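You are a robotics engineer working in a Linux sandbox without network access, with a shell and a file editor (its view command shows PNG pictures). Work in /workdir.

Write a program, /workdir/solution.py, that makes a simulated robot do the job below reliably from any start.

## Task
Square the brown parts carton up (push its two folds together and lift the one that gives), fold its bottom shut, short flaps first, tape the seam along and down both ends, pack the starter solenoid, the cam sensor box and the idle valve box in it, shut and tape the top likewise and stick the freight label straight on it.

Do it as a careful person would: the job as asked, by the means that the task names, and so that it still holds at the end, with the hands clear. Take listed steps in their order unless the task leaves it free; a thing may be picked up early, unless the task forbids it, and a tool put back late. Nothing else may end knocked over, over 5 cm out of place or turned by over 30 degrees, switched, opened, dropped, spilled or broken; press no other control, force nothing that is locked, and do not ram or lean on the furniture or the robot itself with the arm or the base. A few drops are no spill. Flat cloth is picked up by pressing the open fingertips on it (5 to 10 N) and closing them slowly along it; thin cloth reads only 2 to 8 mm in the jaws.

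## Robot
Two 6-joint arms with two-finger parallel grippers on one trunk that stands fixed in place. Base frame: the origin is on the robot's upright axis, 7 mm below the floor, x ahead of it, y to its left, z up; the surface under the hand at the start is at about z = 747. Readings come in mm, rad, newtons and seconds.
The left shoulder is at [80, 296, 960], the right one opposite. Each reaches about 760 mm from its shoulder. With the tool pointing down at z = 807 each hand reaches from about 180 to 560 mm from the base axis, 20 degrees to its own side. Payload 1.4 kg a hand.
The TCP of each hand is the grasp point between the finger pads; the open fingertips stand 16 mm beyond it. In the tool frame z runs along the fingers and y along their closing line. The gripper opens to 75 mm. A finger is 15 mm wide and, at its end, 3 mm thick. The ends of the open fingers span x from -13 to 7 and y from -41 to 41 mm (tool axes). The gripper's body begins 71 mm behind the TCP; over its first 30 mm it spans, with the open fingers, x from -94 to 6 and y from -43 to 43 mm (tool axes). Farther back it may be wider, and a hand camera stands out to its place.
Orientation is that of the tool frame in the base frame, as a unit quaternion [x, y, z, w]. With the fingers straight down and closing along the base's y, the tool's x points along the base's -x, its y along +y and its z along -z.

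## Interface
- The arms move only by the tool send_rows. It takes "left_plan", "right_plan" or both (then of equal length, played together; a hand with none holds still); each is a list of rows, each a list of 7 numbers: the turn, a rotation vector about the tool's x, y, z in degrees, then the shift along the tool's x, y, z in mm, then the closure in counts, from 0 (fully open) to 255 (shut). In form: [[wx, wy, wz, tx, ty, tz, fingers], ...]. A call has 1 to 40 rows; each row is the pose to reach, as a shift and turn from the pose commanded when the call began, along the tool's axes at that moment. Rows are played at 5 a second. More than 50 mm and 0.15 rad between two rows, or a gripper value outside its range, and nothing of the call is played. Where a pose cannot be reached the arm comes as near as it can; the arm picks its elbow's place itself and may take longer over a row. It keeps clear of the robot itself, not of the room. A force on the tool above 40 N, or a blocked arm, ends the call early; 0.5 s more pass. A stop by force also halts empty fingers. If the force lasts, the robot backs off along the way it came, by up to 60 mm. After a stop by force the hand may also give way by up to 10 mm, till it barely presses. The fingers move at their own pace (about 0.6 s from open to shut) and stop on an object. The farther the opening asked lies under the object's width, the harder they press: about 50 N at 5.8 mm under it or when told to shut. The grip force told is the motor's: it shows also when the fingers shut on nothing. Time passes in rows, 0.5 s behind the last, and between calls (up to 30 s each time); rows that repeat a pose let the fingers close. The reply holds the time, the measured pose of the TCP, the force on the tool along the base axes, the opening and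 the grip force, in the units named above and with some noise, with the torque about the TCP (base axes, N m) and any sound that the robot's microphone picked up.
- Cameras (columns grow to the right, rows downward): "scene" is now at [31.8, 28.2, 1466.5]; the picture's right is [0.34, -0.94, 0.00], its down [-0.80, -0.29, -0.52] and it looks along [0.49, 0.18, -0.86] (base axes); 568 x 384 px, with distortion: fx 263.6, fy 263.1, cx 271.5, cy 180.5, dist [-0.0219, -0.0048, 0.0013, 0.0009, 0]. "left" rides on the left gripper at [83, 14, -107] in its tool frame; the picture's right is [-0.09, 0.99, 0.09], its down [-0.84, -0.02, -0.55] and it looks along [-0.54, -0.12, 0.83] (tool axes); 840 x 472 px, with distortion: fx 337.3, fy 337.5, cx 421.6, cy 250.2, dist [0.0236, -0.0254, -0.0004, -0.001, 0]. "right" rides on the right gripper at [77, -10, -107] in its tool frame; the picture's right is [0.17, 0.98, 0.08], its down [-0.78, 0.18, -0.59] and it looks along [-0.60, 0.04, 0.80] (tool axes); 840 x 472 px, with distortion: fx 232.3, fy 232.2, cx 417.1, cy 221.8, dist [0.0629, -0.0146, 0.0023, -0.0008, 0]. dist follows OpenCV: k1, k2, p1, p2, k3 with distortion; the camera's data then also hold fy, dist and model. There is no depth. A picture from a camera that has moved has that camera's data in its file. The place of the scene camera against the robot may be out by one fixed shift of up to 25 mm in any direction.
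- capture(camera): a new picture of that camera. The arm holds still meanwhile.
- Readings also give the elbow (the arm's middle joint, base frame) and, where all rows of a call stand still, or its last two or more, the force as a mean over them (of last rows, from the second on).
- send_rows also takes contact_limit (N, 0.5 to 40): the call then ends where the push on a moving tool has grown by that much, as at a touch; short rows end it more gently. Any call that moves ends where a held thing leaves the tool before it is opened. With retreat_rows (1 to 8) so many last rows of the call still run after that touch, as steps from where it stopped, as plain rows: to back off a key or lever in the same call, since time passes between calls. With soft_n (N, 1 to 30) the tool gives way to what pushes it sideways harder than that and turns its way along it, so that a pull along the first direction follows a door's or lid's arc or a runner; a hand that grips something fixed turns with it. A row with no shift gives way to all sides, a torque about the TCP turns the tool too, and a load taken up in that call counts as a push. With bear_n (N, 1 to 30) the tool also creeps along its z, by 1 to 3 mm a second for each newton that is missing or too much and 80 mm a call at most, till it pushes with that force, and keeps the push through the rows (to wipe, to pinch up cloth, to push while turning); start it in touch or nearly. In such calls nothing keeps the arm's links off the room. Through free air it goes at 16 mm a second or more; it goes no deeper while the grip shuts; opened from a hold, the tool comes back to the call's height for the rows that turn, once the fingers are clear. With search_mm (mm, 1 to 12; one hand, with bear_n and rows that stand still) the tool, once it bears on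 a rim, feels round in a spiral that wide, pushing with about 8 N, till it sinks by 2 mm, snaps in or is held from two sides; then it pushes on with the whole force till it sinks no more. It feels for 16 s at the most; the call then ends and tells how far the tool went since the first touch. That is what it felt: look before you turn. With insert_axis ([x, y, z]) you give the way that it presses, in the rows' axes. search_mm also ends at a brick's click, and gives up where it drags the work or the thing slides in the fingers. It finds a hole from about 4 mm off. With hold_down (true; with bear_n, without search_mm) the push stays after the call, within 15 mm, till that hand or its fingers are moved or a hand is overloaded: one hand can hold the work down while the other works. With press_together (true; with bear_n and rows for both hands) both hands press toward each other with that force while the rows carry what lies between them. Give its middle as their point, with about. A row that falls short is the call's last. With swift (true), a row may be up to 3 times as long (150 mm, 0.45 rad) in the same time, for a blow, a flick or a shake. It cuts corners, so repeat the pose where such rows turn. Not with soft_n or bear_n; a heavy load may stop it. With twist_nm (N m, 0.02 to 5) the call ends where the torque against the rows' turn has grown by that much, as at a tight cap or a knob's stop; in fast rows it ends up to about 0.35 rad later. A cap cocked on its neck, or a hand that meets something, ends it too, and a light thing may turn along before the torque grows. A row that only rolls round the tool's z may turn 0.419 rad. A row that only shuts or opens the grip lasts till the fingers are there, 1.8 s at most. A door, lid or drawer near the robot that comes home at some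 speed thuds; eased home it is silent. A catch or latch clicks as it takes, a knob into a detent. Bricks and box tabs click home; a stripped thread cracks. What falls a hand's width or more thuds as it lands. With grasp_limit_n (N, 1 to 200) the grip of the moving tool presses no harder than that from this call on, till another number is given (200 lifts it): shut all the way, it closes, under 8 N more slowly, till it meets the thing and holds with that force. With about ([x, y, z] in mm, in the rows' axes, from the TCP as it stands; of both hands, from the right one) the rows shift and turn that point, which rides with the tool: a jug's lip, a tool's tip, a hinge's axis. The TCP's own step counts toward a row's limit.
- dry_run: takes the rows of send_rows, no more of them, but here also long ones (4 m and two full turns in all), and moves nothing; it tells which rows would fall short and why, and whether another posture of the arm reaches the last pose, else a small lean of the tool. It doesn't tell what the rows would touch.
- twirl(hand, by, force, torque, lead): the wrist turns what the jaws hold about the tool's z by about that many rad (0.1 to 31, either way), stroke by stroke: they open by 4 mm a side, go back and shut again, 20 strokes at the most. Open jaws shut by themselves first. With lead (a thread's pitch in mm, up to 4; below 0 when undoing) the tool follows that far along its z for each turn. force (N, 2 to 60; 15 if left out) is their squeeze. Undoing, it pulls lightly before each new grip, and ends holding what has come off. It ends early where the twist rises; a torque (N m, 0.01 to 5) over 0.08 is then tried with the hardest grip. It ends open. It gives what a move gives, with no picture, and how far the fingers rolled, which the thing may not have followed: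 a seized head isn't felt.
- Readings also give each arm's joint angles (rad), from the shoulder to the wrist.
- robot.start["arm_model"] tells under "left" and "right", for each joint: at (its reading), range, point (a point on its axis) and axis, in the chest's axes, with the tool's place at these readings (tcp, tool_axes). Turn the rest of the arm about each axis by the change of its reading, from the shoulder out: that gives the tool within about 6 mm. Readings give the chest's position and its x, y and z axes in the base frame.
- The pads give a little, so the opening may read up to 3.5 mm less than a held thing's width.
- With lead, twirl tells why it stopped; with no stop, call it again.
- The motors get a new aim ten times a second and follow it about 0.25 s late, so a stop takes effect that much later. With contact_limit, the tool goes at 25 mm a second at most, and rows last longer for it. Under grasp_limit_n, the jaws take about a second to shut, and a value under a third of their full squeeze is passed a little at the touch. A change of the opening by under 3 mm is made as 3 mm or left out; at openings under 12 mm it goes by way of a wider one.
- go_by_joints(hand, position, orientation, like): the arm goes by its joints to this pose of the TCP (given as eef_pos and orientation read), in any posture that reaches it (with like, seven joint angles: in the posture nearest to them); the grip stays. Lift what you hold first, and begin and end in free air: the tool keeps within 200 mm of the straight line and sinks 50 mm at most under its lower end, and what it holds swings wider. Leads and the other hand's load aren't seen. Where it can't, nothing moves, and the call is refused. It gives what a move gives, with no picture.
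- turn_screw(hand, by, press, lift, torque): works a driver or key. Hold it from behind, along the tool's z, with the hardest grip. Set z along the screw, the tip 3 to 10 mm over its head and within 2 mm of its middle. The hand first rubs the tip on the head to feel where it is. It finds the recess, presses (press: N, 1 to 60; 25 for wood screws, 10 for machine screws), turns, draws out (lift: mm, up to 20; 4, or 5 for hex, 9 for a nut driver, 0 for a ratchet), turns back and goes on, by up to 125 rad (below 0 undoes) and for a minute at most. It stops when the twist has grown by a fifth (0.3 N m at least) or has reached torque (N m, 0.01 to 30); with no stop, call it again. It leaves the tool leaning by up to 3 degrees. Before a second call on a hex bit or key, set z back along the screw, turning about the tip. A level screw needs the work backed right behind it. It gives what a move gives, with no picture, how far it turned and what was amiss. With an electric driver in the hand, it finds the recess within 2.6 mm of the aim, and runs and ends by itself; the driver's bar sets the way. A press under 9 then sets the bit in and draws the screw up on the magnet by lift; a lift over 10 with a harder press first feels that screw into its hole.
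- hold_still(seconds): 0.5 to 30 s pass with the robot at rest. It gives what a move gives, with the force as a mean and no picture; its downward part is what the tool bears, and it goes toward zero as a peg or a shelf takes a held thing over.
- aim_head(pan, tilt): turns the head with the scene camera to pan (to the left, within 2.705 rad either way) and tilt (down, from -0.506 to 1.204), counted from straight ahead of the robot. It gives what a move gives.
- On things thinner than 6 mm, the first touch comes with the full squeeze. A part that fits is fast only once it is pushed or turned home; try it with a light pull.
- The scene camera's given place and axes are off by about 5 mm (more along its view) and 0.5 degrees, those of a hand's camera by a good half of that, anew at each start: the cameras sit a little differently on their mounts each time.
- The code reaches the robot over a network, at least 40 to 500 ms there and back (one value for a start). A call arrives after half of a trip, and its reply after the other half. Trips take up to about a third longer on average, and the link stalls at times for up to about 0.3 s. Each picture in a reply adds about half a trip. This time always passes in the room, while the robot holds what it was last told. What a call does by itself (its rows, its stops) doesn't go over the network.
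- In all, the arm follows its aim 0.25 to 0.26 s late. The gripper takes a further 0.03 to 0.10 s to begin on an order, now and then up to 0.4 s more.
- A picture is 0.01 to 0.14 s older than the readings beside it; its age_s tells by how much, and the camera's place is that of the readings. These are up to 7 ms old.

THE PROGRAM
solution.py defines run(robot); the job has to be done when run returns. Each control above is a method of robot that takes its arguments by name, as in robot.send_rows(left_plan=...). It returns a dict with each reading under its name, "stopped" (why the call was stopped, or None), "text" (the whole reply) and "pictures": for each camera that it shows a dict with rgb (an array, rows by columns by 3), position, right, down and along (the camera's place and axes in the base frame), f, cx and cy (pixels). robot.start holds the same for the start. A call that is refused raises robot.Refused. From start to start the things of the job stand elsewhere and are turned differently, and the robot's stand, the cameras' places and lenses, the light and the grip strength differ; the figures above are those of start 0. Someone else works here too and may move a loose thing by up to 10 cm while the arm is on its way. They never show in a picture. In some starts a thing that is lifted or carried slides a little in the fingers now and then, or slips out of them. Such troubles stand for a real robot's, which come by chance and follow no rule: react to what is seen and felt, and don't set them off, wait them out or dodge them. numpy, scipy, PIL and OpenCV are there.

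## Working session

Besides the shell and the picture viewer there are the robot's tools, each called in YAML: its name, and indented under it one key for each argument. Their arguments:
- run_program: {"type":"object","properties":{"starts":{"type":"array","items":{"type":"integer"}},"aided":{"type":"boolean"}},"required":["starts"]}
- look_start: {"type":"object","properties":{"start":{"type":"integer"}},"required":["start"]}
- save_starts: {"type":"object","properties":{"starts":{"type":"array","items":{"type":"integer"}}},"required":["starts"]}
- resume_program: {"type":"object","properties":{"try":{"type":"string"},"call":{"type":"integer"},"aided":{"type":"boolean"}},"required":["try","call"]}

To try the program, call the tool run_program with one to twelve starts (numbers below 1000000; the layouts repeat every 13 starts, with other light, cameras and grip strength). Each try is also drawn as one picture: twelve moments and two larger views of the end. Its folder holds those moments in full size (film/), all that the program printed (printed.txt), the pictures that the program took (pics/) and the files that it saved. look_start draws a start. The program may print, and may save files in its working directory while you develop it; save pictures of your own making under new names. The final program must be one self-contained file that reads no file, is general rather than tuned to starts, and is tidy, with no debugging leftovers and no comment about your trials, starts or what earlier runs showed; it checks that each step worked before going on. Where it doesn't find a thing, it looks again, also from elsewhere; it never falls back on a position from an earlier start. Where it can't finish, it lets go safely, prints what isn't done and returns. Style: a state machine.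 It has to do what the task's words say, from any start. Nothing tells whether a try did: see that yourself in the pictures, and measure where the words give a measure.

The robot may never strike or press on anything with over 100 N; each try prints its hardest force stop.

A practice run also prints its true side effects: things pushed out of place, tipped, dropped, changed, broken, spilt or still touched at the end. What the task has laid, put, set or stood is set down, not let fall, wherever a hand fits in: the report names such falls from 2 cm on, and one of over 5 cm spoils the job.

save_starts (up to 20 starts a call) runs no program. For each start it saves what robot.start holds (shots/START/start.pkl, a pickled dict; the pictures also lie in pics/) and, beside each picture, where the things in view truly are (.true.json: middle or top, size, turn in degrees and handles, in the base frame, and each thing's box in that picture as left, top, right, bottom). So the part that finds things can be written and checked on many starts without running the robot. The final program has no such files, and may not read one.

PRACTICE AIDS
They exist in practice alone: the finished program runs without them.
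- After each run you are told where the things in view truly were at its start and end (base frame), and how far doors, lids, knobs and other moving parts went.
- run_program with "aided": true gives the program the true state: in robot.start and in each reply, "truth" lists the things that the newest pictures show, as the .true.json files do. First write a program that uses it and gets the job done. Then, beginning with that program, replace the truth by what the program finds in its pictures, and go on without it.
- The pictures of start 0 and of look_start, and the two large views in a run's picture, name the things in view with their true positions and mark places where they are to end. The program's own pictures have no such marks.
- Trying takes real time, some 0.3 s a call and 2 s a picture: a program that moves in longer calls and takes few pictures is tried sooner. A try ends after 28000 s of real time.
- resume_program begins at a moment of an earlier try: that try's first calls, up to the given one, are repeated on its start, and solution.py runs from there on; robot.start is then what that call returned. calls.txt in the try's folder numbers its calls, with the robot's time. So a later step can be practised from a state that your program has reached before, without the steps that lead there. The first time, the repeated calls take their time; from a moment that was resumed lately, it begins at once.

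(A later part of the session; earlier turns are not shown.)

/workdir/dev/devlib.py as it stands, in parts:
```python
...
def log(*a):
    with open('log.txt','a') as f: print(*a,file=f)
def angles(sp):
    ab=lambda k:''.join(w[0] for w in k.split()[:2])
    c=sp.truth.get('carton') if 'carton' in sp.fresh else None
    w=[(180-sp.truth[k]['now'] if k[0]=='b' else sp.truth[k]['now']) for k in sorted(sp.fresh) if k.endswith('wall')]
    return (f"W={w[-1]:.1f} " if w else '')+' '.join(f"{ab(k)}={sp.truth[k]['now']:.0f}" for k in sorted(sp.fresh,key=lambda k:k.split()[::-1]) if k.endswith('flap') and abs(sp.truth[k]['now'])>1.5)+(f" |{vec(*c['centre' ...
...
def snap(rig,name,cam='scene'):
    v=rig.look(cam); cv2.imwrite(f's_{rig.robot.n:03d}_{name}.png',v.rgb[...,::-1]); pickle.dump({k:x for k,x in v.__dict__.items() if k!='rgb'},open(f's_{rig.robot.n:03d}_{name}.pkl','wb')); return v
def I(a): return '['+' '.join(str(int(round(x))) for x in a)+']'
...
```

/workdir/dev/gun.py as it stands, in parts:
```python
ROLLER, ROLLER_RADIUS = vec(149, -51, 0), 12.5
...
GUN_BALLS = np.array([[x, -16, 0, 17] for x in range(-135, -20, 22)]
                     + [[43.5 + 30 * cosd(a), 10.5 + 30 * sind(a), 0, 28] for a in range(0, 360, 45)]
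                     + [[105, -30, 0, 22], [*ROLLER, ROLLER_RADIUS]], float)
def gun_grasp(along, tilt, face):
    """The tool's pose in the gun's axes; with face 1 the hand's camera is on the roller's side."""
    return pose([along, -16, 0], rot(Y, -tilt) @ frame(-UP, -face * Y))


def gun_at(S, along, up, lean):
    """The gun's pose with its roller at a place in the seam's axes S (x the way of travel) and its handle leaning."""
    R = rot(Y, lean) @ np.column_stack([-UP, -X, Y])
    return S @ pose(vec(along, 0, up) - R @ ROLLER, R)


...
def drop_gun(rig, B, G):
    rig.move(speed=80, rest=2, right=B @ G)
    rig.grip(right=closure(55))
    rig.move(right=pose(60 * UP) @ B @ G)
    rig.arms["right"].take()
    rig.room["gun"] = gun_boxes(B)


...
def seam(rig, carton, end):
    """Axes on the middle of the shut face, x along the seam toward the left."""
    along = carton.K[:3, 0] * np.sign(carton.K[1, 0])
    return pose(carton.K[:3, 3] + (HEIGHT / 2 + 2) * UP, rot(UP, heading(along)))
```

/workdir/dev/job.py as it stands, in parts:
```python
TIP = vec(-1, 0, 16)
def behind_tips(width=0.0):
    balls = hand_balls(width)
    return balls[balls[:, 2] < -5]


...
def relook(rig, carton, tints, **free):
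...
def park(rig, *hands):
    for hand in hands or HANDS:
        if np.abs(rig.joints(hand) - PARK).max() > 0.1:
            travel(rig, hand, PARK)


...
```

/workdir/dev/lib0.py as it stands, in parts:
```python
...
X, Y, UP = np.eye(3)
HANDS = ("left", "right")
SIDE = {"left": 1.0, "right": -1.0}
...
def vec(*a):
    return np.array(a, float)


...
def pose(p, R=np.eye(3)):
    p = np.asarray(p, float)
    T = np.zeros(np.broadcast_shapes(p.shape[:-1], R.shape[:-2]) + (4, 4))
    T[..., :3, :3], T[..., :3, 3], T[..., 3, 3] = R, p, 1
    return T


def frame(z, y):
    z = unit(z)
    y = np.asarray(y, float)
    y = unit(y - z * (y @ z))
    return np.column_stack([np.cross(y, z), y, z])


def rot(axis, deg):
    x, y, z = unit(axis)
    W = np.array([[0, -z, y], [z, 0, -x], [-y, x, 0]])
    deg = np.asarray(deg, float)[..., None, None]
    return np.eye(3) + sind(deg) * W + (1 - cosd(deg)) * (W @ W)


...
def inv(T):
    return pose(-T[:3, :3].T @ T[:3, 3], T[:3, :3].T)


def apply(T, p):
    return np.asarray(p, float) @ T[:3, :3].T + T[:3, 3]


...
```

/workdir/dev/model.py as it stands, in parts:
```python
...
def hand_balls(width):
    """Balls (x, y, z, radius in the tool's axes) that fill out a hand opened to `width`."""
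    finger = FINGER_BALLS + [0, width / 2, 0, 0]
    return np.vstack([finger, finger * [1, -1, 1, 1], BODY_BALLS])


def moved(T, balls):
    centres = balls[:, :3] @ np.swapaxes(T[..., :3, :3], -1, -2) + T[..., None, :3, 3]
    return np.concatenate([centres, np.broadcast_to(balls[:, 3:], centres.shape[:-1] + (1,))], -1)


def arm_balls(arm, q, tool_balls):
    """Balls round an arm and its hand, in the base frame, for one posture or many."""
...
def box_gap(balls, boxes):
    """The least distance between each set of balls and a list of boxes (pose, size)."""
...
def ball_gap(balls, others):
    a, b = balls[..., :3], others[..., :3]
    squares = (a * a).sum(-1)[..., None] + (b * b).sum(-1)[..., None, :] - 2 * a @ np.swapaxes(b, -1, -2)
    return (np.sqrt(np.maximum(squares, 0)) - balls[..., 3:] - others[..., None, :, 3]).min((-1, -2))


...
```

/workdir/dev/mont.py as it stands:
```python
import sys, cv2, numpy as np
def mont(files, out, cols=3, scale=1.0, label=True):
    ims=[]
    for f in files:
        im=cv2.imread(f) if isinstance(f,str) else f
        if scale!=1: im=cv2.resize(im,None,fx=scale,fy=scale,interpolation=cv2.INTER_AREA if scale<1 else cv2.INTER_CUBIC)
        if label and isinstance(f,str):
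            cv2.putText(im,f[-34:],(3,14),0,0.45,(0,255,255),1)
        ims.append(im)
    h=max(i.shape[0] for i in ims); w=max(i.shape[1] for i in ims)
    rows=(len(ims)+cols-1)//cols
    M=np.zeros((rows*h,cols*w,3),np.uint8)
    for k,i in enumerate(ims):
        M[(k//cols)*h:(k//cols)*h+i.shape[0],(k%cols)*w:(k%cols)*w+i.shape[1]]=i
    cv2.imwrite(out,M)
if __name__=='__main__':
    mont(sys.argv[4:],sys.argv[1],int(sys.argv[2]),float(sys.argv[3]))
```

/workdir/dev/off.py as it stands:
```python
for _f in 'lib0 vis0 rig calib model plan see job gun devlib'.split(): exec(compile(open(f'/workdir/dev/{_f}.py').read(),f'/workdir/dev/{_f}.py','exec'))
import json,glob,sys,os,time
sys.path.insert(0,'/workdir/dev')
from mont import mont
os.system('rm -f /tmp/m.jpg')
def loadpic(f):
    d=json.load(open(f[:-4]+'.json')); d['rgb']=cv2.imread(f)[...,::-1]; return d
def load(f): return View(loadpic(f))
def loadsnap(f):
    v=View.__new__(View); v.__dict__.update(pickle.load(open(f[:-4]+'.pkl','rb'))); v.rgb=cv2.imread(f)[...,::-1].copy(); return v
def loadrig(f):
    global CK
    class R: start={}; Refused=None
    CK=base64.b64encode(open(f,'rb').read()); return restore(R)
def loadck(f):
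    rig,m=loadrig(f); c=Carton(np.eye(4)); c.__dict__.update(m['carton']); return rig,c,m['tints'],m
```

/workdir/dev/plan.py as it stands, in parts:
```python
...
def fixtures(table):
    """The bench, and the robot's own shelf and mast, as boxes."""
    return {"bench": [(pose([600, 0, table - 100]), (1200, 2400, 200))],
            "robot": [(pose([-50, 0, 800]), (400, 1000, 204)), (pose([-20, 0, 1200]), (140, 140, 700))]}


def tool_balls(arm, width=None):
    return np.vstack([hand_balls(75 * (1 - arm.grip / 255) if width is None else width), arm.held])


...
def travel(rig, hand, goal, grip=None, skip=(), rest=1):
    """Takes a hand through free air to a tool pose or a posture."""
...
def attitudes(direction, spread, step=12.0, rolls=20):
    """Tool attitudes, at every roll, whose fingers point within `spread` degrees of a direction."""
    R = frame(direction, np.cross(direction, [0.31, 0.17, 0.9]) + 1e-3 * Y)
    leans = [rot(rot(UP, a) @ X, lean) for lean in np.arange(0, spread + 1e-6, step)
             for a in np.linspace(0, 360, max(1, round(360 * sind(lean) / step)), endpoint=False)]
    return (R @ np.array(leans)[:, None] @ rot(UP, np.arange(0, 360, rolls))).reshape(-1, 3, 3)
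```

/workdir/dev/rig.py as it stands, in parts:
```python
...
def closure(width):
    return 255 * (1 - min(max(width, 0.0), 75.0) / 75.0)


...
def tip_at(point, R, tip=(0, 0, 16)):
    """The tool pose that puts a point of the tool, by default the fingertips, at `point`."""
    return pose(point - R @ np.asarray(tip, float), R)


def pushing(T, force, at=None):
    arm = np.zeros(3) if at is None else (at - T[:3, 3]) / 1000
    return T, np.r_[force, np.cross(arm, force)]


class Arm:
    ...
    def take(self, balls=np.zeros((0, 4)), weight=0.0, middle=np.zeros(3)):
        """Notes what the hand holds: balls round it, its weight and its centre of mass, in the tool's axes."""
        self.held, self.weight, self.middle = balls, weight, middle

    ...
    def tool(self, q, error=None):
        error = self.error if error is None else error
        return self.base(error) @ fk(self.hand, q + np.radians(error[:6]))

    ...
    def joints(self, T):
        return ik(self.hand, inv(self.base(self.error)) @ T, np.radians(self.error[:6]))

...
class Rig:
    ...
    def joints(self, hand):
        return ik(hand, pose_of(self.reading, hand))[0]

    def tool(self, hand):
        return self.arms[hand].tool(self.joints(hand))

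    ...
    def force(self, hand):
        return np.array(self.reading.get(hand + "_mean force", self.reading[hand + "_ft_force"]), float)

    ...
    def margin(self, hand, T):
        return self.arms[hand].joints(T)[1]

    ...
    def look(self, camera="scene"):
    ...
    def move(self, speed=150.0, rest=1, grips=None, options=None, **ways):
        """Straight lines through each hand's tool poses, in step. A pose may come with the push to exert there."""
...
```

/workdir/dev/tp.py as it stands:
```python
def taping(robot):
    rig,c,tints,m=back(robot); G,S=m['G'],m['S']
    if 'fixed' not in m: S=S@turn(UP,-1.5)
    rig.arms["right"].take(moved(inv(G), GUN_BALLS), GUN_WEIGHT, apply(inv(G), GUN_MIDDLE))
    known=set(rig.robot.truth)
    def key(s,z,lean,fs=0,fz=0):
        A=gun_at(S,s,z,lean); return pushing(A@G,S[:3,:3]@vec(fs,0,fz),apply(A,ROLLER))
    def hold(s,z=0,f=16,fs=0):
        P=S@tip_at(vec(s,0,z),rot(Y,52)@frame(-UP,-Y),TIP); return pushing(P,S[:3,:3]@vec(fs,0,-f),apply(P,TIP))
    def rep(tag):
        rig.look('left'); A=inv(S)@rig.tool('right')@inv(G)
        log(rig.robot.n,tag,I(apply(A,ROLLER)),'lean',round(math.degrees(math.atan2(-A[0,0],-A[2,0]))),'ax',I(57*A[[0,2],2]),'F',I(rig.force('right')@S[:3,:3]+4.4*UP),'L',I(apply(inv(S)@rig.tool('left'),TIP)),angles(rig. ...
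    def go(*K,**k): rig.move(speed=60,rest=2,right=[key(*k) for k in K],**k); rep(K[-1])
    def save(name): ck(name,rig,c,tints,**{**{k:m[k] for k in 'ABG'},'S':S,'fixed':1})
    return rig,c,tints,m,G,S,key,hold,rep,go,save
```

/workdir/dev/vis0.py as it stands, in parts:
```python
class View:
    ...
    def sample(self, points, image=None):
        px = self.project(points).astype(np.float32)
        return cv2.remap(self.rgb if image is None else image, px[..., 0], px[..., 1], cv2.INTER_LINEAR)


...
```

```bash
cd /workdir; python3 dev/mont.py /tmp/m.jpg 2 1 runs/003_start8/pics/020_right.png runs/004_start8/pics/004_right.png
```

```text
(no output)
```

View /tmp/m.jpg

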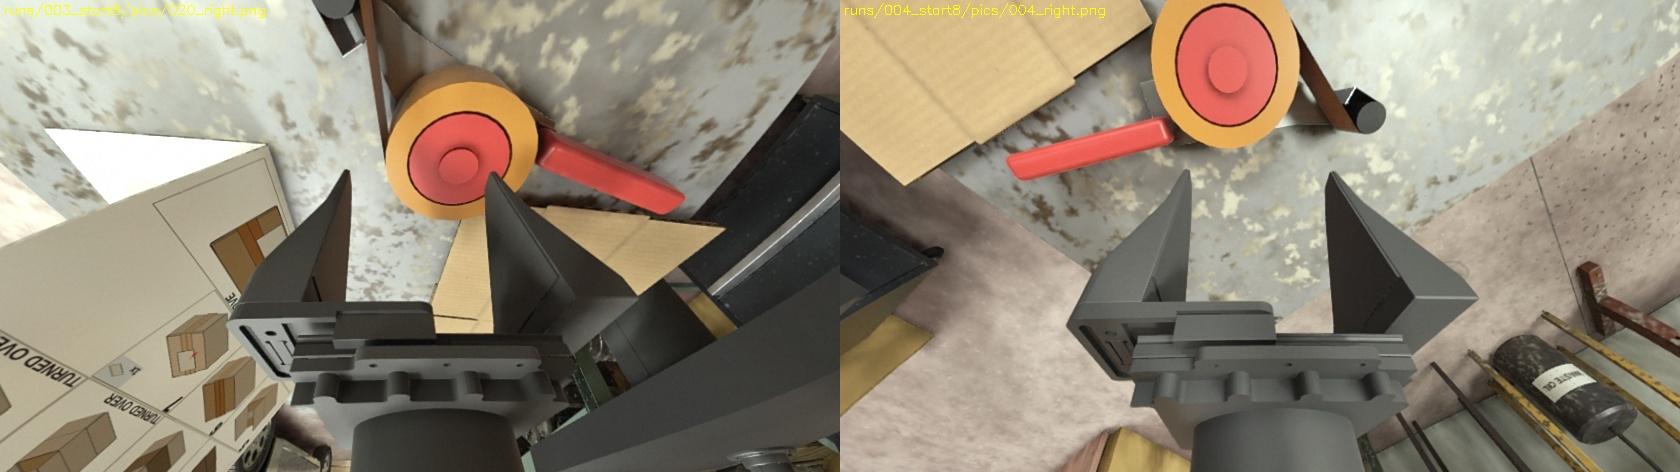

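```bash
cd /workdir; cat > /tmp/a.py <<'E'
exec(open('/workdir/dev/off.py').read())
ims=[]
for f in ('runs/004_start8/pics/004_right.png','runs/003_start8/pics/020_right.png'):
    v=load(f); A=pose([470,-464,761],rot(UP,-20))
    x,y=np.meshgrid(np.arange(-60,230,0.4),np.arange(110,-110,-0.4)); g=apply(A,np.dstack([x,y,0*x+24]))
    ims.append(v.sample(g)[...,::-1])
cv2.imwrite('/tmp/m.jpg',np.hstack(ims))
E
python3 /tmp/a.py
```

```text
(no output)
```

View /tmp/m.jpg

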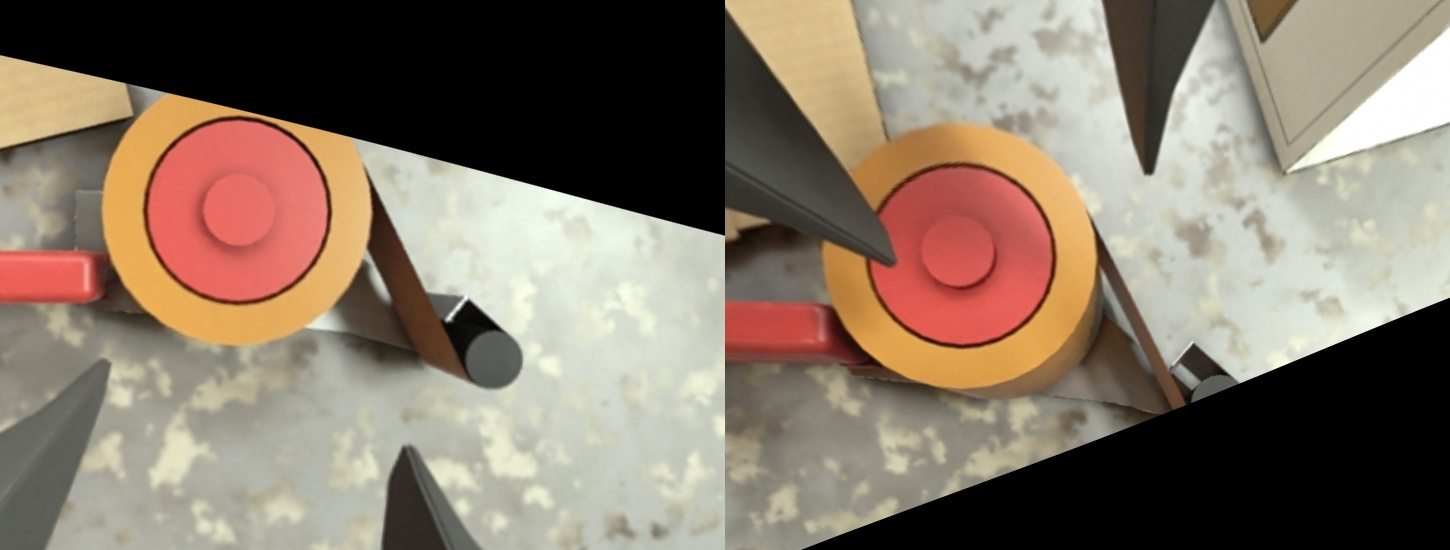

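```bash
cd /workdir; cat > /tmp/a.py <<'E'
exec(open('/workdir/dev/off.py').read())
rig,c,tints,m=loadck('runs/040_start8/ck_end.pkl'); G,S0=m['G'],m['S']; R_,L_=rig.arms['right'],rig.arms['left']
for dz in (0,-77):
    S=pose([0,0,dz])@S0
    for s,z in ((-129,-55),(129,-55),(175,-10)):
        print(s,z,[(l,round(float(R_.joints(gun_at(S,s,z,l)@G)[1]),2)) for l in range(-60,91,15)])
    keys=[(135,5,50),(129,-20,55),(129,-55,55),(132,-60,35),(140,-55,15)]
    rb=np.concatenate([arm_balls(R_,R_.joints(gun_at(S,*k)@G)[0],tool_balls(R_,22)) for k in keys])
    Rs=attitudes(-UP,60)
    for s in (-80,-40,0,40):
        for lat in (0,45):
            T=tip_at(apply(S,[s,lat,0]),Rs,TIP); q,mg=L_.joints(T); ok=mg>0.12
            if not ok.any(): print(s,lat,'none'); continue
            b=arm_balls(L_,q[ok],behind_tips()); g=np.minimum(ball_gap(b,rb),10*box_gap(b,[(S@pose([0,0,-50]),(230,160,100))]))
            i=np.argmax(g); print(dz,s,lat,round(g[i]),Rs[ok][i][:,2],Rs[ok][i][:,0],round(mg[ok][i],2))
E
python3 /tmp/a.py
```

```text
-129 -55 [(-60, 0.53), (-45, 0.71), (-30, 0.83), (-15, 0.78), (0, 0.73), (15, 0.68), (30, 0.64), (45, 0.61), (60, 0.56), (75, 0.28), (90, 0.02)]
129 -55 [(-60, 0.18), (-45, 0.47), (-30, 0.57), (-15, 0.7), (0, 0.85), (15, 0.83), (30, 0.68), (45, 0.56), (60, 0.47), (75, 0.42), (90, 0.39)]
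175 -10 [(-60, 0.42), (-45, 0.56), (-30, 0.71), (-15, 0.89), (0, 0.91), (15, 0.74), (30, 0.61), (45, 0.5), (60, 0.42), (75, 0.37), (90, 0.34)]
0 -80 0 -64 [ 0.5 -0.5 -0.7] [-0.8 -0.5 -0.2] 0.21
0 -80 45 -66 [ 0.4 -0.7 -0.7] [-0.9 -0.3 -0.3] 0.25
0 -40 0 -61 [ 0.7 -0.5 -0.5] [-0.6 -0.8 -0.1] 0.62
0 -40 45 -59 [ 0.6 -0.6 -0.5] [-0.8 -0.6 -0.2] 0.84
0 0 0 -59 [ 0.7 -0.5 -0.5] [-0.4  0.2 -0.9] 1.04
0 0 45 -57 [ 0.2 -0.8 -0.5] [ 0.9  0.4 -0.2] 0.34
0 40 0 -52 [ 0.6 -0.6 -0.5] [ 0.3  0.7 -0.6] 1.17
0 40 45 -46 [ 0.6 -0.6 -0.5] [-0.3  0.4 -0.9] 1.16
-129 -55 [(-60, 0.31), (-45, 0.45), (-30, 0.56), (-15, 0.64), (0, 0.56), (15, 0.51), (30, 0.49), (45, 0.41), (60, 0.2), (75, 0.0), (90, -0.17)]
129 -55 [(-60, -0.16), (-45, 0.11), (-30, 0.39), (-15, 0.55), (0, 0.69), (15, 0.82), (30, 0.68), (45, 0.56), (60, 0.47), (75, 0.42), (90, 0.39)]
175 -10 [(-60, 0.02), (-45, 0.35), (-30, 0.55), (-15, 0.7), (0, 0.88), (15, 0.74), (30, 0.61), (45, 0.5), (60, 0.42), (75, 0.37), (90, 0.25)]
-77 -80 0 -62 [ 0.7 -0.5 -0.5] [-0.7 -0.4 -0.6] 0.62
-77 -80 45 -56 [ 0.2 -0.7 -0.7] [ 0.9  0.4 -0.2] 0.34
-77 -40 0 -56 [ 0.5 -0.5 -0.7] [ 0.5  0.8 -0.3] 0.62
-77 -40 45 -54 [ 0.6 -0.6 -0.5] [-0.5  0.2 -0.8] 1.12
-77 0 0 -50 [ 0.5 -0.5 -0.7] [ 0.5  0.8 -0.3] 0.85
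-77 0 45 -47 [ 0.7 -0.2 -0.7] [-0.6 -0.5 -0.6] 0.91
-77 40 0 -49 [ 0.7 -0.4 -0.7] [-0.1  0.8 -0.5] 1.05
-77 40 45 -45 [ 0.3 -0.2 -0.9] [-0.4 -0.9  0.1] 0.21
```

```bash
cd /workdir; cat > dev/e22.py <<'E'
def main(robot):
    rig,c,tints,m,G,S,key,hold,rep,go,save=taping(robot)
    go((100,13,45,0,-3),(105,16,45,0,0),(135,14,50,0,0))
    go((132,-15,55,0,0),(122,-20,55,0,0))
    go((112,-55,55,0,0))
    go((116,-55,35,0,0))
    go((120,-52,22,0,0))
    go((122,-50,10,0,0))
    go((122,-58,10,0,-6))
    go((122,-58,10,-3,-10)); snap(rig,'wall')
    go((122,-58,10,0,0),(160,-45,20,0,0))
    go((200,20,20,0,0),(150,120,20,0,0)); snap(rig,'wall'); save('cut')
E
./b dev/tp.py,dev/e22.py runs/040_start8/ck_end.pkl | cut -c1-200 | tail -1
```

```text
checkpoint cut 277 27.0 s
```

resume_program:
  try: "040_start8"
  call: 255
  aided: true

```text
start 8: the program ran to its end; ended at 523 s after 22 calls; force stops 0; side effects: wj tape gun is still touched; picture: runs/041_start8/film.png
truly, at the start (base frame, mm): brown parts carton middle [378.0, -123.0, 734.0], turned -96.0 degrees; starter solenoid middle [320.0, 281.0, 756.0], turned 68.0 degrees; brown parts carton inside top [334.0, -118.0, 816.0], turned -96.0 degrees; cam sensor box middle [309.0, 148.0, 752.0], turned 46.0 degrees; idle valve box middle [412.0, 137.0, 757.0], turned 110.0 degrees; freight label middle [549.0, 137.0, 808.0], turned -69.0 degrees; brown parts carton left wall middle [382.0, -88.0, 741.0], turned to 2.0 degrees (shut 90.0, open 0.0); brown parts carton front bottom flap middle [287.0, -113.0, 734.0], turned to 0.0 degrees (shut 90.0, open 0.0); brown parts carton left bottom flap middle [295.0, -79.0, 741.0], turned to 0.0 degrees (shut 90.0, open 0.0); brown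 parts carton back wall middle [362.0, -282.0, 744.0], turned to 178.0 degrees (shut 90.0, open 0.0); brown parts carton front top flap middle [469.0, -132.0, 734.0], turned to 0.0 degrees (shut 90.0, open 0.0); brown parts carton left top flap middle [469.0, -97.0, 741.0], turned to 0.0 degrees (shut 90.0, open 0.0); brown parts carton back bottom flap middle [271.0, -272.0, 744.0], turned to 0.0 degrees (shut 90.0, open 0.0); brown parts carton back top flap middle [453.0, -291.0, 744.0], turned to 0.0 degrees (shut 90.0, open 0.0); label feeder middle [574.0, 146.0, 770.0], turned -69.0 degrees; red tape gun middle [470.0, -464.0, 761.0], turned -20.0 degrees
truly, at the end (base frame, mm): brown parts carton middle [558.0, -238.0, 864.0], turned 107.0 degrees; starter solenoid middle [320.0, 281.0, 756.0], turned 68.0 degrees; brown parts carton inside top [481.0, -263.0, 909.0], turned 107.0 degrees; cam sensor box middle [309.0, 148.0, 752.0], turned 46.0 degrees; idle valve box middle [412.0, 138.0, 757.0], turned 109.0 degrees; freight label middle [549.0, 137.0, 808.0], turned -69.0 degrees; red tape gun middle [427.0, 23.0, 1190.0], turned -77.0 degrees; label feeder middle [574.0, 146.0, 770.0], turned -69.0 degrees; brown parts carton right bottom flap middle [457.0, -190.0, 911.0], turned to 90.0 degrees (shut 90.0, open 0.0); brown parts carton right wall middle [445.0, -151.0, 864.0], turned to 89.6 degrees (shut 90.0, open 0.0); brown parts carton right top flap middle [445.0, -151.0, 777.0], turned to -0.0 degrees (shut 90.0, open 0.0); brown parts carton front bottom flap middle [520.0, -251.0, 914.0], turned to 90.3 degrees (shut 90.0, open 0.0); brown parts carton back bottom flap middle [441.0, -275.0, 914.0], turned to 90.2 degrees (shut 90.0, open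 0.0)
truly, parts that move: brown parts carton left wall turns from 90 (shut) to 0 (open) degrees: 2 at the start, 2 to 2 on the way, 2 at the end; brown parts carton front bottom flap turns from 90 (shut) to 0 (open) degrees: 0 at the start, 0 to 90.3 on the way, 90.3 at the end; brown parts carton left bottom flap turns from 90 (shut) to 0 (open) degrees: 0 at the start, 0 to 0 on the way, 0 at the end; brown parts carton back wall turns from 90 (shut) to 0 (open) degrees: 178 at the start, 90.4 to 178 on the way, 90.4 at the end; brown parts carton front top flap turns from 90 (shut) to 0 (open) degrees: 0 at the start, 0 to 0.8 on the way, 0.8 at the end; brown parts carton left top flap turns from 90 (shut) to 0 (open) degrees: 0 at the start, 0 to 0 on the way, 0 at the end; brown parts carton back bottom flap turns from 90 (shut) to 0 (open) degrees: 0 at the start, 0 to 90.3 on the way, 90.2 at the end; brown parts carton back top flap turns from 90 (shut) to 0 (open) degrees: 0 at the start, 0 to 0.9 on the way, 0.7 at the end
```

```bash
cd /workdir; ./last | sed 's/W=.*rb=90//; s/L \[[^]]*\]//'; d=$(ls -d runs/* | tail -1); ./crop 290 0 560 230 1.6 3 $(ls $d/pics/*_left.png | tail -9)
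```

```text
/workdir/runs/041_start8
257 (135, 14, 50, 0, 0) [135 0 15] lean 49 ax [0 0] F [-2 1 0]   |[ 544 -112  864] y103 t90 []
259 (122, -20, 55, 0, 0) [124 1 -21] lean 55 ax [0 0] F [2 -1 0]   |[ 544 -112  864] y103 t90 []
261 (112, -55, 55, 0, 0) [118 0 -51] lean 54 ax [0 -1] F [0 0 1]   |[ 545 -118  864] y104 t90 []
263 (116, -55, 35, 0, 0) [121 -3 -55] lean 34 ax [0 -1] F [1 -1 0]   |[ 546 -120  864] y104 t90 []
265 (120, -52, 22, 0, 0) [126 -3 -50] lean 21 ax [0 -1] F [1 -1 0]   |[ 546 -123  864] y104 t90 []
267 (122, -50, 10, 0, 0) [132 -6 -43] lean 9 ax [0 -1] F [2 -1 1]   |[ 547 -126  864] y104 t90 []
NOTE 268 ['heard: snap']
269 (122, -58, 10, 0, -6) [109 30 -95] lean 14 ax [-1 6] F [1 0 1]   |[ 557 -195  864] y105 t90 []
271 (122, -58, 10, -3, -10) [52 69 -127] lean 23 ax [3 14] F [1 0 1]   |[ 558 -238  864] y107 t90 []
274 (160, -45, 20, 0, 0) [162 -1 -41] lean 19 ax [0 -1] F [-1 2 0]   |[ 558 -238  864] y107 t90 []
276 (150, 120, 20, 0, 0) [153 -1 119] lean 20 ax [0 0] F [0 0 0]   |[ 558 -238  864] y107 t90 []
checkpoint cut 277
```

View /tmp/m.jpg

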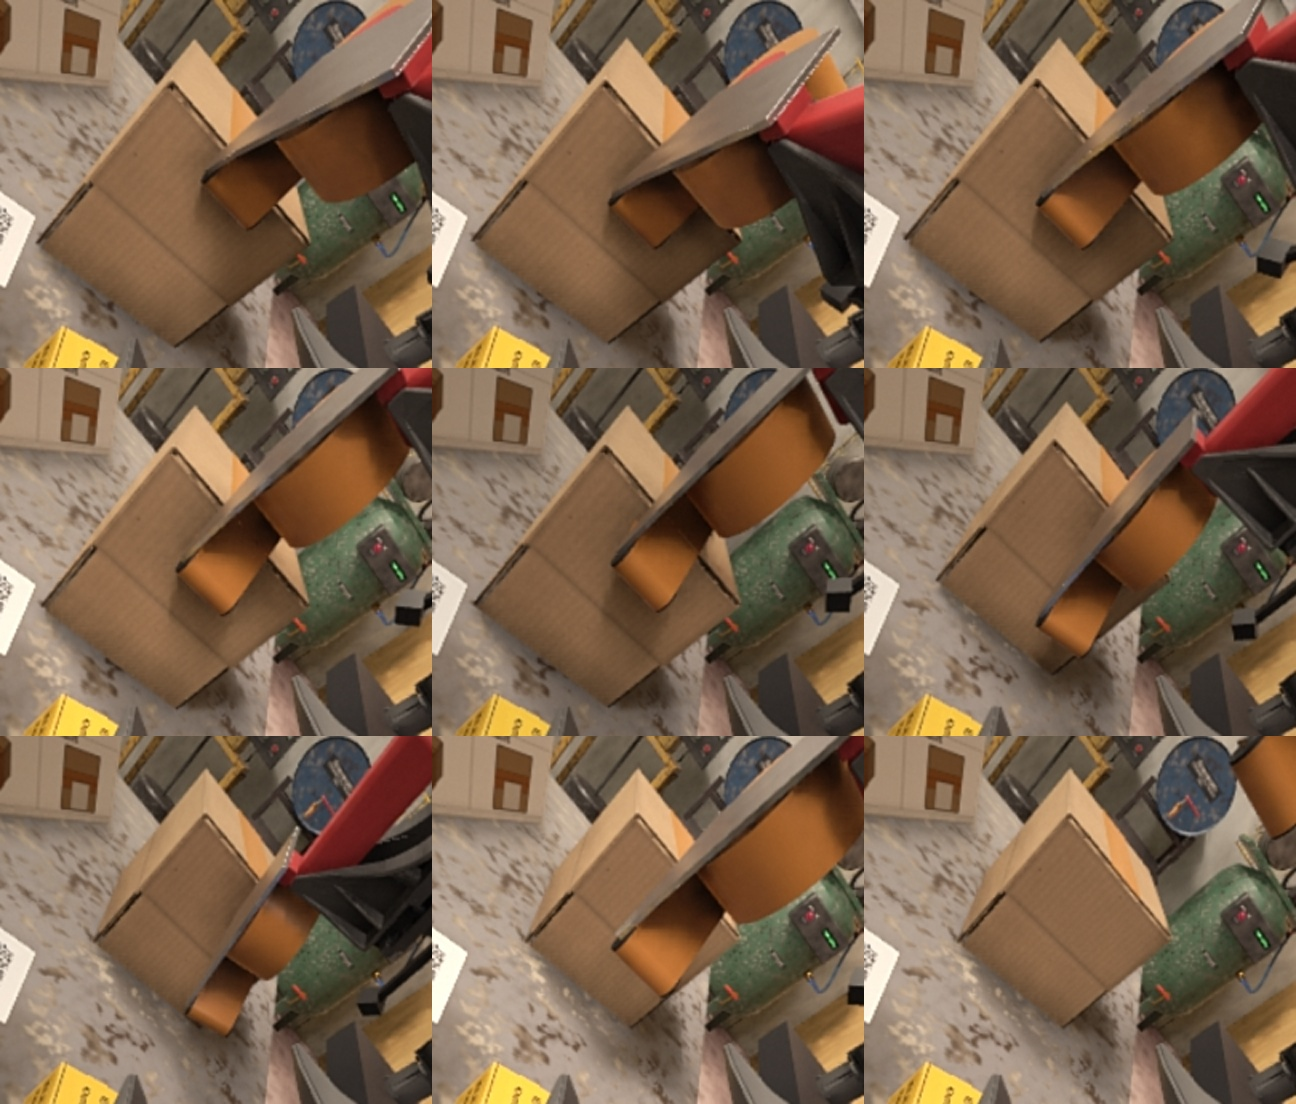

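```bash
cd /workdir; cat > dev/e23.py <<'E'
def main(robot):
    rig,c,tints,m,G,S,key,hold,rep,go,save=taping(robot)
    def go(*K):
        rig.move(speed=60,rest=2,right=[key(*k) for k in K]); A=inv(S)@rig.tool('right')@inv(G)
        log(K[-1],I(apply(A,ROLLER)),round(rig.force('right')[2]+4.4,1)); return rig.reading['text']
    go((90,13,45,0,-3),(90,16,45,0,0))
    for z in range(50,260,15):
        if 'snap' in go((90,z,45)): break
    go((-60,40,30)); go((-60,12,30))
    for f in (0.5,1,1.5,2,2.5,3,4,5):
        if 'rip' in go((-60,12,30,0,-f)): break
    go((-60,12,30,0,-6),(40,12,30,0,-6))
    for l in (10,0,-10,-20,-30,-38):
        if 'snap' in go((40,12,l,0,-5)): break
    else:
        for z,l in ((20,-38),(35,-45),(50,-55)):
            if 'snap' in go((40,z,l,0,0)): break
    go((40,100,0)); snap(rig,'top')
E
./b dev/tp.py,dev/e23.py runs/040_start8/ck_end.pkl | cut -c1-200 | tail -1
```

```text
move:raise Failed(f"the {h} hand cannot reach {np.round(T[:3, 3])} {np.roun < go:rig.move(speed=60,rest=2,right=[key(*k) for k in K]); A=inv(S)@rig.too < main:if 'snap' in go((90,z,45)): break Failed(
```

```bash
cd /workdir; tail -2 /tmp/fake/log.txt | cut -c1-100; sed -i 's/range(50,260,15)/range(50,165,14)/; s/go((90,z,45))/go((90,z,60))/' dev/e23.py; ./b dev/tp.py,dev/e23.py runs/040_start8/ck_end.pkl | cut -c1-300 | tail -2
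```

```text
(90, 215, 45) [85 -2 238] 4.4
move:raise Failed(f"the {h} hand cannot reach {np.round(T[:3, 3])} {np.roun < go:rig.move(speed=60,r
(40, 50, -55, 0, 0) [40 -10 84] 4.4
(40, 100, 0) [45 -25 147] 4.4 62.4 s
```

resume_program:
  try: "040_start8"
  call: 255
  aided: true

```text
start 8: the program ran to its end; ended at 544 s after 21 calls; force stops 0; side effects: wj tape gun is still touched; picture: runs/042_start8/film.png
truly, at the start (base frame, mm): brown parts carton middle [378.0, -123.0, 734.0], turned -96.0 degrees; starter solenoid middle [320.0, 281.0, 756.0], turned 68.0 degrees; brown parts carton inside top [334.0, -118.0, 816.0], turned -96.0 degrees; cam sensor box middle [309.0, 148.0, 752.0], turned 46.0 degrees; idle valve box middle [412.0, 137.0, 757.0], turned 110.0 degrees; freight label middle [549.0, 137.0, 808.0], turned -69.0 degrees; brown parts carton left wall middle [382.0, -88.0, 741.0], turned to 2.0 degrees (shut 90.0, open 0.0); brown parts carton front bottom flap middle [287.0, -113.0, 734.0], turned to 0.0 degrees (shut 90.0, open 0.0); brown parts carton left bottom flap middle [295.0, -79.0, 741.0], turned to 0.0 degrees (shut 90.0, open 0.0); brown parts carton back wall middle [362.0, -282.0, 744.0], turned to 178.0 degrees (shut 90.0, open 0.0); brown parts carton front top flap middle [469.0, -132.0, 734.0], turned to 0.0 degrees (shut 90.0, open 0.0); brown parts carton left top flap middle [469.0, -97.0, 741.0], turned to 0.0 degrees (shut 90.0, open 0.0); brown parts carton back bottom flap middle [271.0, -272.0, 744.0], turned to 0.0 degrees (shut 90.0, open 0.0); brown parts carton back top flap middle [453.0, -291.0, 744.0], turned to 0.0 degrees (shut 90.0, open 0.0); label feeder middle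 [574.0, 146.0, 770.0], turned -69.0 degrees; red tape gun middle [470.0, -464.0, 761.0], turned -20.0 degrees
truly, at the end (base frame, mm): brown parts carton middle [544.0, -112.0, 864.0], turned 103.0 degrees; starter solenoid middle [320.0, 281.0, 756.0], turned 68.0 degrees; brown parts carton inside top [464.0, -131.0, 909.0], turned 103.0 degrees; cam sensor box middle [309.0, 148.0, 752.0], turned 46.0 degrees; idle valve box middle [412.0, 138.0, 757.0], turned 109.0 degrees; freight label middle [549.0, 137.0, 808.0], turned -69.0 degrees; red tape gun middle [465.0, -141.0, 1164.0], turned 111.0 degrees; label feeder middle [574.0, 146.0, 770.0], turned -69.0 degrees; brown parts carton right wall middle [437.0, -17.0, 864.0], turned to 89.6 degrees (shut 90.0, open 0.0); brown parts carton back bottom flap middle [424.0, -140.0, 914.0], turned to 90.2 degrees (shut 90.0, open 0.0); brown parts carton front bottom flap middle [504.0, -122.0, 914.0], turned to 90.3 degrees (shut 90.0, open 0.0); brown parts carton right bottom flap middle [446.0, -57.0, 911.0], turned to 90.0 degrees (shut 90.0, open 0.0); brown parts carton left bottom flap middle [482.0, -205.0, 911.0], turned to 90.0 degrees (shut 90.0, open 0.0); brown parts carton right top flap middle [437.0, -17.0, 777.0], turned to -0.0 degrees (shut 90.0, open 0.0); brown parts carton back wall middle [384.0, -149.0, 864.0], turned to 90.4 degrees (shut 90.0, open 0.0); brown parts carton front top flap middle [543.0, -112.0, 773.0], turned to 0.8 degrees (shut 90.0, open 0.0)
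truly, parts that move: brown parts carton left wall turns from 90 (shut) to 0 (open) degrees: 2 at the start, 2 to 2 on the way, 2 at the end; brown parts carton front bottom flap turns from 90 (shut) to 0 (open) degrees: 0 at the start, 0 to 90.3 on the way, 90.3 at the end; brown parts carton left bottom flap turns from 90 (shut) to 0 (open) degrees: 0 at the start, 0 to 90.1 on the way, 90 at the end; brown parts carton back wall turns from 90 (shut) to 0 (open) degrees: 178 at the start, 90.4 to 178 on the way, 90.4 at the end; brown parts carton front top flap turns from 90 (shut) to 0 (open) degrees: 0 at the start, 0 to 0.8 on the way, 0.8 at the end; brown parts carton left top flap turns from 90 (shut) to 0 (open) degrees: 0 at the start, 0 to 0 on the way, 0 at the end; brown parts carton back bottom flap turns from 90 (shut) to 0 (open) degrees: 0 at the start, 0 to 90.3 on the way, 90.2 at the end; brown parts carton back top flap turns from 90 (shut) to 0 (open) degrees: 0 at the start, 0 to 0.7 on the way, 0.7 at the end
```

```bash
cd /workdir; ./last 1 1.5
```

```text
/workdir/runs/042_start8
(90, 16, 45, 0, 0) [91 1 15] -0.4
(90, 50, 60) [88 0 52] 0.3
(90, 64, 60) [90 -1 62] -1.0
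(90, 78, 60) [90 -1 75] -0.2
(90, 92, 60) [91 -2 89] -0.6
NOTE 261 ['heard: snap']
(90, 106, 60) [90 0 102] -0.4
(-60, 40, 30) [-60 -3 43] 1.3
(-60, 12, 30) [-60 -1 17] 1.1
(-60, 12, 30, 0, -0.5) [-59 1 12] 1.0
NOTE 265 ['heard: rip, rip, rip']
(40, 12, 30, 0, -6) [36 6 7] 4.6
NOTE 266 ['heard: rip']
(40, 12, 10, 0, -5) [37 3 7] 4.6
NOTE 267 ['heard: rip']
(40, 12, 0, 0, -5) [37 3 7] 4.9
(40, 12, -10, 0, -5) [37 3 7] 5.4
NOTE 269 ['heard: rip']
(40, 12, -20, 0, -5) [38 2 7] 4.7
(40, 12, -30, 0, -5) [37 1 8] 5.1
(40, 12, -38, 0, -5) [38 1 8] 4.9
(40, 20, -38, 0, 0) [41 0 21] -0.1
(40, 35, -45, 0, 0) [41 0 38] 1.1
(40, 50, -55, 0, 0) [42 0 54] 1.2
NOTE 275 ['heard: snap']
(40, 100, 0) [42 0 103] -0.2
```

```bash
cd /workdir; cat > /tmp/a.py <<'E'
exec(open('/workdir/dev/off.py').read())
rig,c,tints,m=loadck('runs/040_start8/ck_end.pkl'); R_,L_=rig.arms['right'],rig.arms['left']
for a in (R_,L_): a.error=np.zeros(18)
rig.table=741; fx=sum(fixtures(741).values(),[])
Rs=attitudes(-UP,60,15,30); res=[]
K1=[(-160,-55,15),(-129,-55,15),(-129,20,25),(-40,13,35)]; K2=[(100,13,45),(135,14,52),(129,-55,52),(160,50,45)]
for yaw in (120,135,150,165,180):
  for cx in (380,420,460,500):
    for cy in (-180,-130,-80,-30):
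      best=(-99,)
      Ss=[pose([cx,cy,741+h],rot(UP,yaw)) for h in (183,106)]
      for face,along,tilt in [(1,-32,8),(1,-45,-15),(1,-71,20),(1,-45,-35),(-1,-71,0),(-1,-71,-20),(-1,-58,20),(-1,-45,40)]:
        G=gun_grasp(along,tilt,face); R_.take(moved(inv(G),GUN_BALLS)); sc=[]
        for S in Ss:
            q,mg=R_.joints(np.array([gun_at(S,*k)@G for k in K1+K2]))
            if mg.min()<0.08: sc=None; break
            rb=arm_balls(R_,q,tool_balls(R_,22)); body=[(S@pose([0,0,-50]),(230,160,100))]
            s0=min(100*mg.min(),box_gap(rb,fx).min(),box_gap(arm_balls(R_,q,hand_balls(22)),body).min())
            T=np.concatenate([tip_at(apply(S,[s,lat,0]),Rs,TIP) for s in (-70,-20) for lat in (-50,-20)]); ql,ml=L_.joints(T); ok=ml>0.15
            if not ok.any(): sc=None; break
            b=arm_balls(L_,ql[ok],behind_tips()); gB=np.minimum(ball_gap(b,rb[5:7].reshape(-1,4)),10*box_gap(b,body)).max()
            T=np.array([S@tip_at(vec(s,0,0),rot(UP,w)@rot(Y,l)@frame(-UP,f*Y),TIP) for s in (30,60) for w in (-45,-30,-15,0,15,30,45) for l in range(-50,51,10) for f in (1,-1)]); ql,ml=L_.joints(T); ok=ml>0.15
            if not ok.any(): sc=None; break
            b=arm_balls(L_,ql[ok],behind_tips(60)); gA=np.minimum(ball_gap(b,rb[:4].reshape(-1,4)),10*box_gap(b,body)).max()
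            sc.append((s0,gA,gB))
        if sc: sc=np.min(sc,0); best=max(best,(min(sc),face,along,tilt,I(sc)))
      res.append((round(best[0]),yaw,cx,cy,best[1:]))
for r in sorted(res,reverse=True)[:30]: print(r)
E
time python3 /tmp/a.py
```

```text
(21, 150, 500, -30, (1, -32, 8, '[27 21 46]'))
(18, 150, 500, -80, (1, -32, 8, '[18 20 57]'))
(18, 150, 500, -130, (1, -71, 20, '[27 18 69]'))
(18, 135, 460, -130, (1, -32, 8, '[23 21 18]'))
(16, 135, 460, -180, (1, -32, 8, '[16 21 21]'))
(14, 150, 500, -180, (1, -71, 20, '[14 17 66]'))
(12, 165, 500, -30, (1, -32, 8, '[12 16 93]'))
(11, 150, 460, -80, (1, -32, 8, '[11 18 67]'))
(9, 150, 460, -30, (1, -32, 8, '[9 21 53]'))
(4, 165, 460, -80, (1, -71, 20, '[4 15 106]'))
(4, 135, 500, -180, (1, -32, 8, '[18 21 4]'))
(2, 165, 460, -30, (1, -32, 8, '[2 16 100]'))
(2, 150, 460, -180, (1, -71, 20, '[2 16 69]'))
(0, 135, 460, -80, (1, -32, 8, '[13 21 0]'))
(-1, 135, 420, -180, (1, -32, 8, '[-1 21 43]'))
(-2, 135, 500, -130, (1, -32, 8, '[27 21 -2]'))
(-2, 135, 420, -130, (1, -32, 8, '[-2 21 31]'))
(-10, 135, 420, -80, (1, -32, 8, '[-10 21 14]'))
(-11, 150, 420, -180, (1, -71, 20, '[-11 15 75]'))
(-13, 120, 380, -180, (1, -32, 8, '[-11 21 -13]'))
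(-15, 150, 460, -130, (1, -71, 20, '[-15 17 69]'))
(-18, 150, 420, -30, (1, -32, 8, '[-18 19 64]'))
(-18, 150, 420, -80, (1, -32, 8, '[-18 17 80]'))
(-19, 135, 500, -80, (1, -32, 8, '[31 21 -19]'))
(-20, 135, 460, -30, (1, -32, 8, '[-3 21 -20]'))
(-20, 120, 380, -130, (1, -32, 8, '[-20 21 -17]'))
(-24, 135, 420, -30, (1, -32, 8, '[-24 21 -2]'))
(-26, 120, 420, -180, (1, -32, 8, '[20 21 -26]'))
(-27, 135, 500, -30, (1, -32, 8, '[15 22 -27]'))
(-30, 120, 420, -30, (1, -32, 8, '[-20 31 -30]'))
real	0m9.578s
user	0m8.850s
sys	0m0.898s
```

```bash
cd /workdir; cat > dev/e24.py <<'E'
def squeeze_test(rig,c,tints,tilt,F,w=50,turnby=0,up=0,pitch=15):
    S=seam(rig,c,1); C=pose(c.K[:3,3]+up*UP,S[:3,:3])
    def T(h,M,out=0):
        n=-SIDE[h]*X; R=rot(X,-pitch)@rot(Y,SIDE[h]*tilt)@frame(-UP,SIDE[h]*Y)
        return M@tip_at(-(117+out)*n,R,vec(3,0,16))
    def key(h,M,F): return pushing(T(h,M),-F*SIDE[h]*M[:3,0],apply(T(h,M),TIP))
    def rep(tag):
        rig.look(); log(tag,*[I(apply(inv(C)@rig.tool(h),TIP)) for h in HANDS],*[I(rig.force(h)@C[:3,:3]) for h in HANDS],angles(rig.robot).split('|')[-1])
    for h in HANDS: travel(rig,h,T(h,C,15),closure(w))
    def go(Ms,F,tag): rig.move(speed=80,rest=2,**{h:[key(h,M,F) for M in Ms] for h in HANDS}); rep(tag)
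    go([C],0,'touch'); go([C],F,'squeeze'); U=pose(40*UP)@C; go([U],F,'up'); rig.robot.hold_still(seconds=4); rep('wait'); snap(rig,'up')
    go([C],F,'down'); rig.move(speed=80,**{h:[T(h,C),T(h,C,15)] for h in HANDS}); rep('off')
def main(robot):
    rig,c,tints,m,G,S,key,hold,rep,go,save=taping(robot)
    go((90,13,45,0,-3),(90,16,45,0,0),(90,125,55)); park(rig,'left')
    travel(rig,'right',pose(50*UP)@m['B']@G); drop_gun(rig,m['B'],G); park(rig)
    c.bottom[:]=90; relook(rig,c,tints); save('taped')
    squeeze_test(rig,c,tints,25,10)
E
./b dev/tp.py,dev/e24.py runs/040_start8/ck_end.pkl | cut -c1-300 | tail -4
```

```text
fake: 257 (90, 125, 55) [87 -2 148] lean 54 ax [1 -3] F [0 0 4] L [374 -30 10]  []
seen [477 -131 865] 105 moved [0 0 0] 88 [90 90 90 90] [0 0 0 0] 1.0 
checkpoint taped 264
travel:raise Failed(f"a pose is out of the {hand} hand's reach") < squeeze_test:for h in HANDS: travel(rig,h,T(h,C,15),closure(w)) < main:squeeze_test(rig,c,tints,25,10) Failed("a pose is out of the left hand's reach") 26.8 s
```

```bash
cd /workdir; sed -i 's/frame(-UP,SIDE\[h\]\*Y)/frame(-UP,-SIDE[h]*Y)/; s/vec(3,0,16)/vec(-2,0,16)/; s/squeeze_test(rig,c,tints,25,10)/squeeze_test(rig,c,tints,58,10,pitch=25)/' dev/e24.py; ./b dev/tp.py,dev/e24.py runs/040_start8/ck_end.pkl | cut -c1-300 | tail -3
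```

```text
seen [477 -131 865] 105 moved [0 0 0] 88 [90 90 90 90] [0 0 0 0] 1.0 
checkpoint taped 264
travel:raise Failed(f"a pose is out of the {hand} hand's reach") < squeeze_test:for h in HANDS: travel(rig,h,T(h,C,15),closure(w)) < main:squeeze_test(rig,c,tints,58,10,pitch=25) Failed("a pose is out of the right hand's reach") 31.6 s
```

```bash
cd /workdir; cat > /tmp/a.py <<'E'
exec(open('/workdir/dev/off.py').read())
rig,c,tints,m=loadck('runs/040_start8/ck_end.pkl')
def T(h,M,half,tilt,pitch,s=0):
    R=rot(X,-pitch)@rot(Y,SIDE[h]*tilt)@frame(-UP,-SIDE[h]*Y); return M@tip_at(half*SIDE[h]*X+s*Y,R,vec(-2,0,16))
for name,M,half in (('now',pose([477,-131,865],rot(UP,103)),132),('tape long',pose([485,-130,875],rot(UP,53)),97),('ends 80',pose([420,-110,875],rot(UP,80)),132),('long 80',pose([420,-110,875],rot(UP,80)),97),('long 80 low',pose([420,-110,800],rot(UP,80)),97)):
  for tilt in (50,60,72):
    print(name,tilt,*[h[0]+I([100*rig.margin(h,T(h,M,half,tilt,p)) for p in range(-30,181,15)]) for h in HANDS])
E
python3 /tmp/a.py
```

```text
now 50 l[56 72 89 106 88 74 58 20 -14 -41 -59 -68 -72 -73 -70] r[-77 -64 -23 -14 -22 -27 -27 -10 -8 -94 -123 -130 -197 -214 -201]
now 60 l[47 61 76 90 79 68 42 11 -18 -39 -54 -63 -67 -68 -68] r[-85 -74 -57 -37 -52 -68 -86 -106 -53 -162 -168 -175 -196 -196 -187]
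now 72 l[41 52 62 73 69 48 25 3 -17 -33 -44 -51 -54 -60 -78] r[-98 -92 -86 -73 -98 -89 -53 -54 -79 -107 -132 -165 -168 -167 -164]
tape long 50 l[-214 -170 -119 -65 -9 3 10 22 37 -4 -29 -20 -73 -128 -232] r[57 72 74 56 40 25 15 -22 -70 -99 -114 -121 -124 -125 -126]
tape long 60 l[-211 -173 -131 -85 -38 -20 -13 6 16 -8 -26 -45 -94 -238 -221] r[46 59 60 44 30 18 10 -38 -77 -100 -112 -118 -120 -121 -122]
tape long 72 l[-208 -180 -150 -120 -90 -84 -102 -89 -165 -243 -238 -229 -218 -208 -198] r[36 47 44 33 23 15 -14 -49 -76 -93 -102 -107 -109 -109 -109]
ends 80 50 l[-40 20 66 70 67 63 56 22 -20 -50 -69 -81 -86 -87 -73] r[2 34 53 53 52 28 9 -27 -94 -124 -139 -148 -153 -157 -159]
ends 80 60 l[-24 34 49 53 58 61 54 23 -14 -43 -63 -76 -83 -87 -85] r[2 32 39 38 38 35 18 -8 -76 -115 -137 -151 -159 -165 -152]
ends 80 72 l[10 24 27 30 33 36 38 27 -5 -31 -51 -65 -76 -84 -88] r[-4 18 12 6 2 0 4 12 -53 -117 -150 -168 -178 -137 -132]
long 80 50 l[-31 28 68 77 76 69 61 24 -15 -44 -62 -73 -78 -78 -62] r[12 46 67 71 50 27 9 -30 -89 -117 -131 -138 -143 -146 -149]
long 80 60 l[-6 45 51 57 64 69 60 24 -11 -37 -55 -67 -74 -77 -74] r[17 48 49 51 51 31 15 -22 -76 -108 -125 -136 -144 -150 -156]
long 80 72 l[21 26 30 35 40 44 47 25 -3 -25 -42 -55 -63 -69 -73] r[18 28 28 28 27 27 27 -4 -57 -94 -119 -136 -149 -159 -154]
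long 80 low 50 l[-17 43 68 77 76 69 40 0 -31 -52 -65 -71 -70 -51 -61] r[34 64 67 63 40 22 -13 -70 -102 -118 -127 -132 -135 -137 -136]
long 80 low 60 l[11 45 51 58 64 69 36 1 -27 -47 -60 -67 -69 -64 -53] r[38 48 49 51 44 28 -6 -58 -92 -112 -124 -132 -138 -143 -146]
long 80 low 72 l[21 26 30 35 40 44 33 5 -18 -36 -48 -57 -62 -64 -59] r[28 28 28 28 27 27 15 -35 -75 -102 -121 -135 -146 -155 -159]
```

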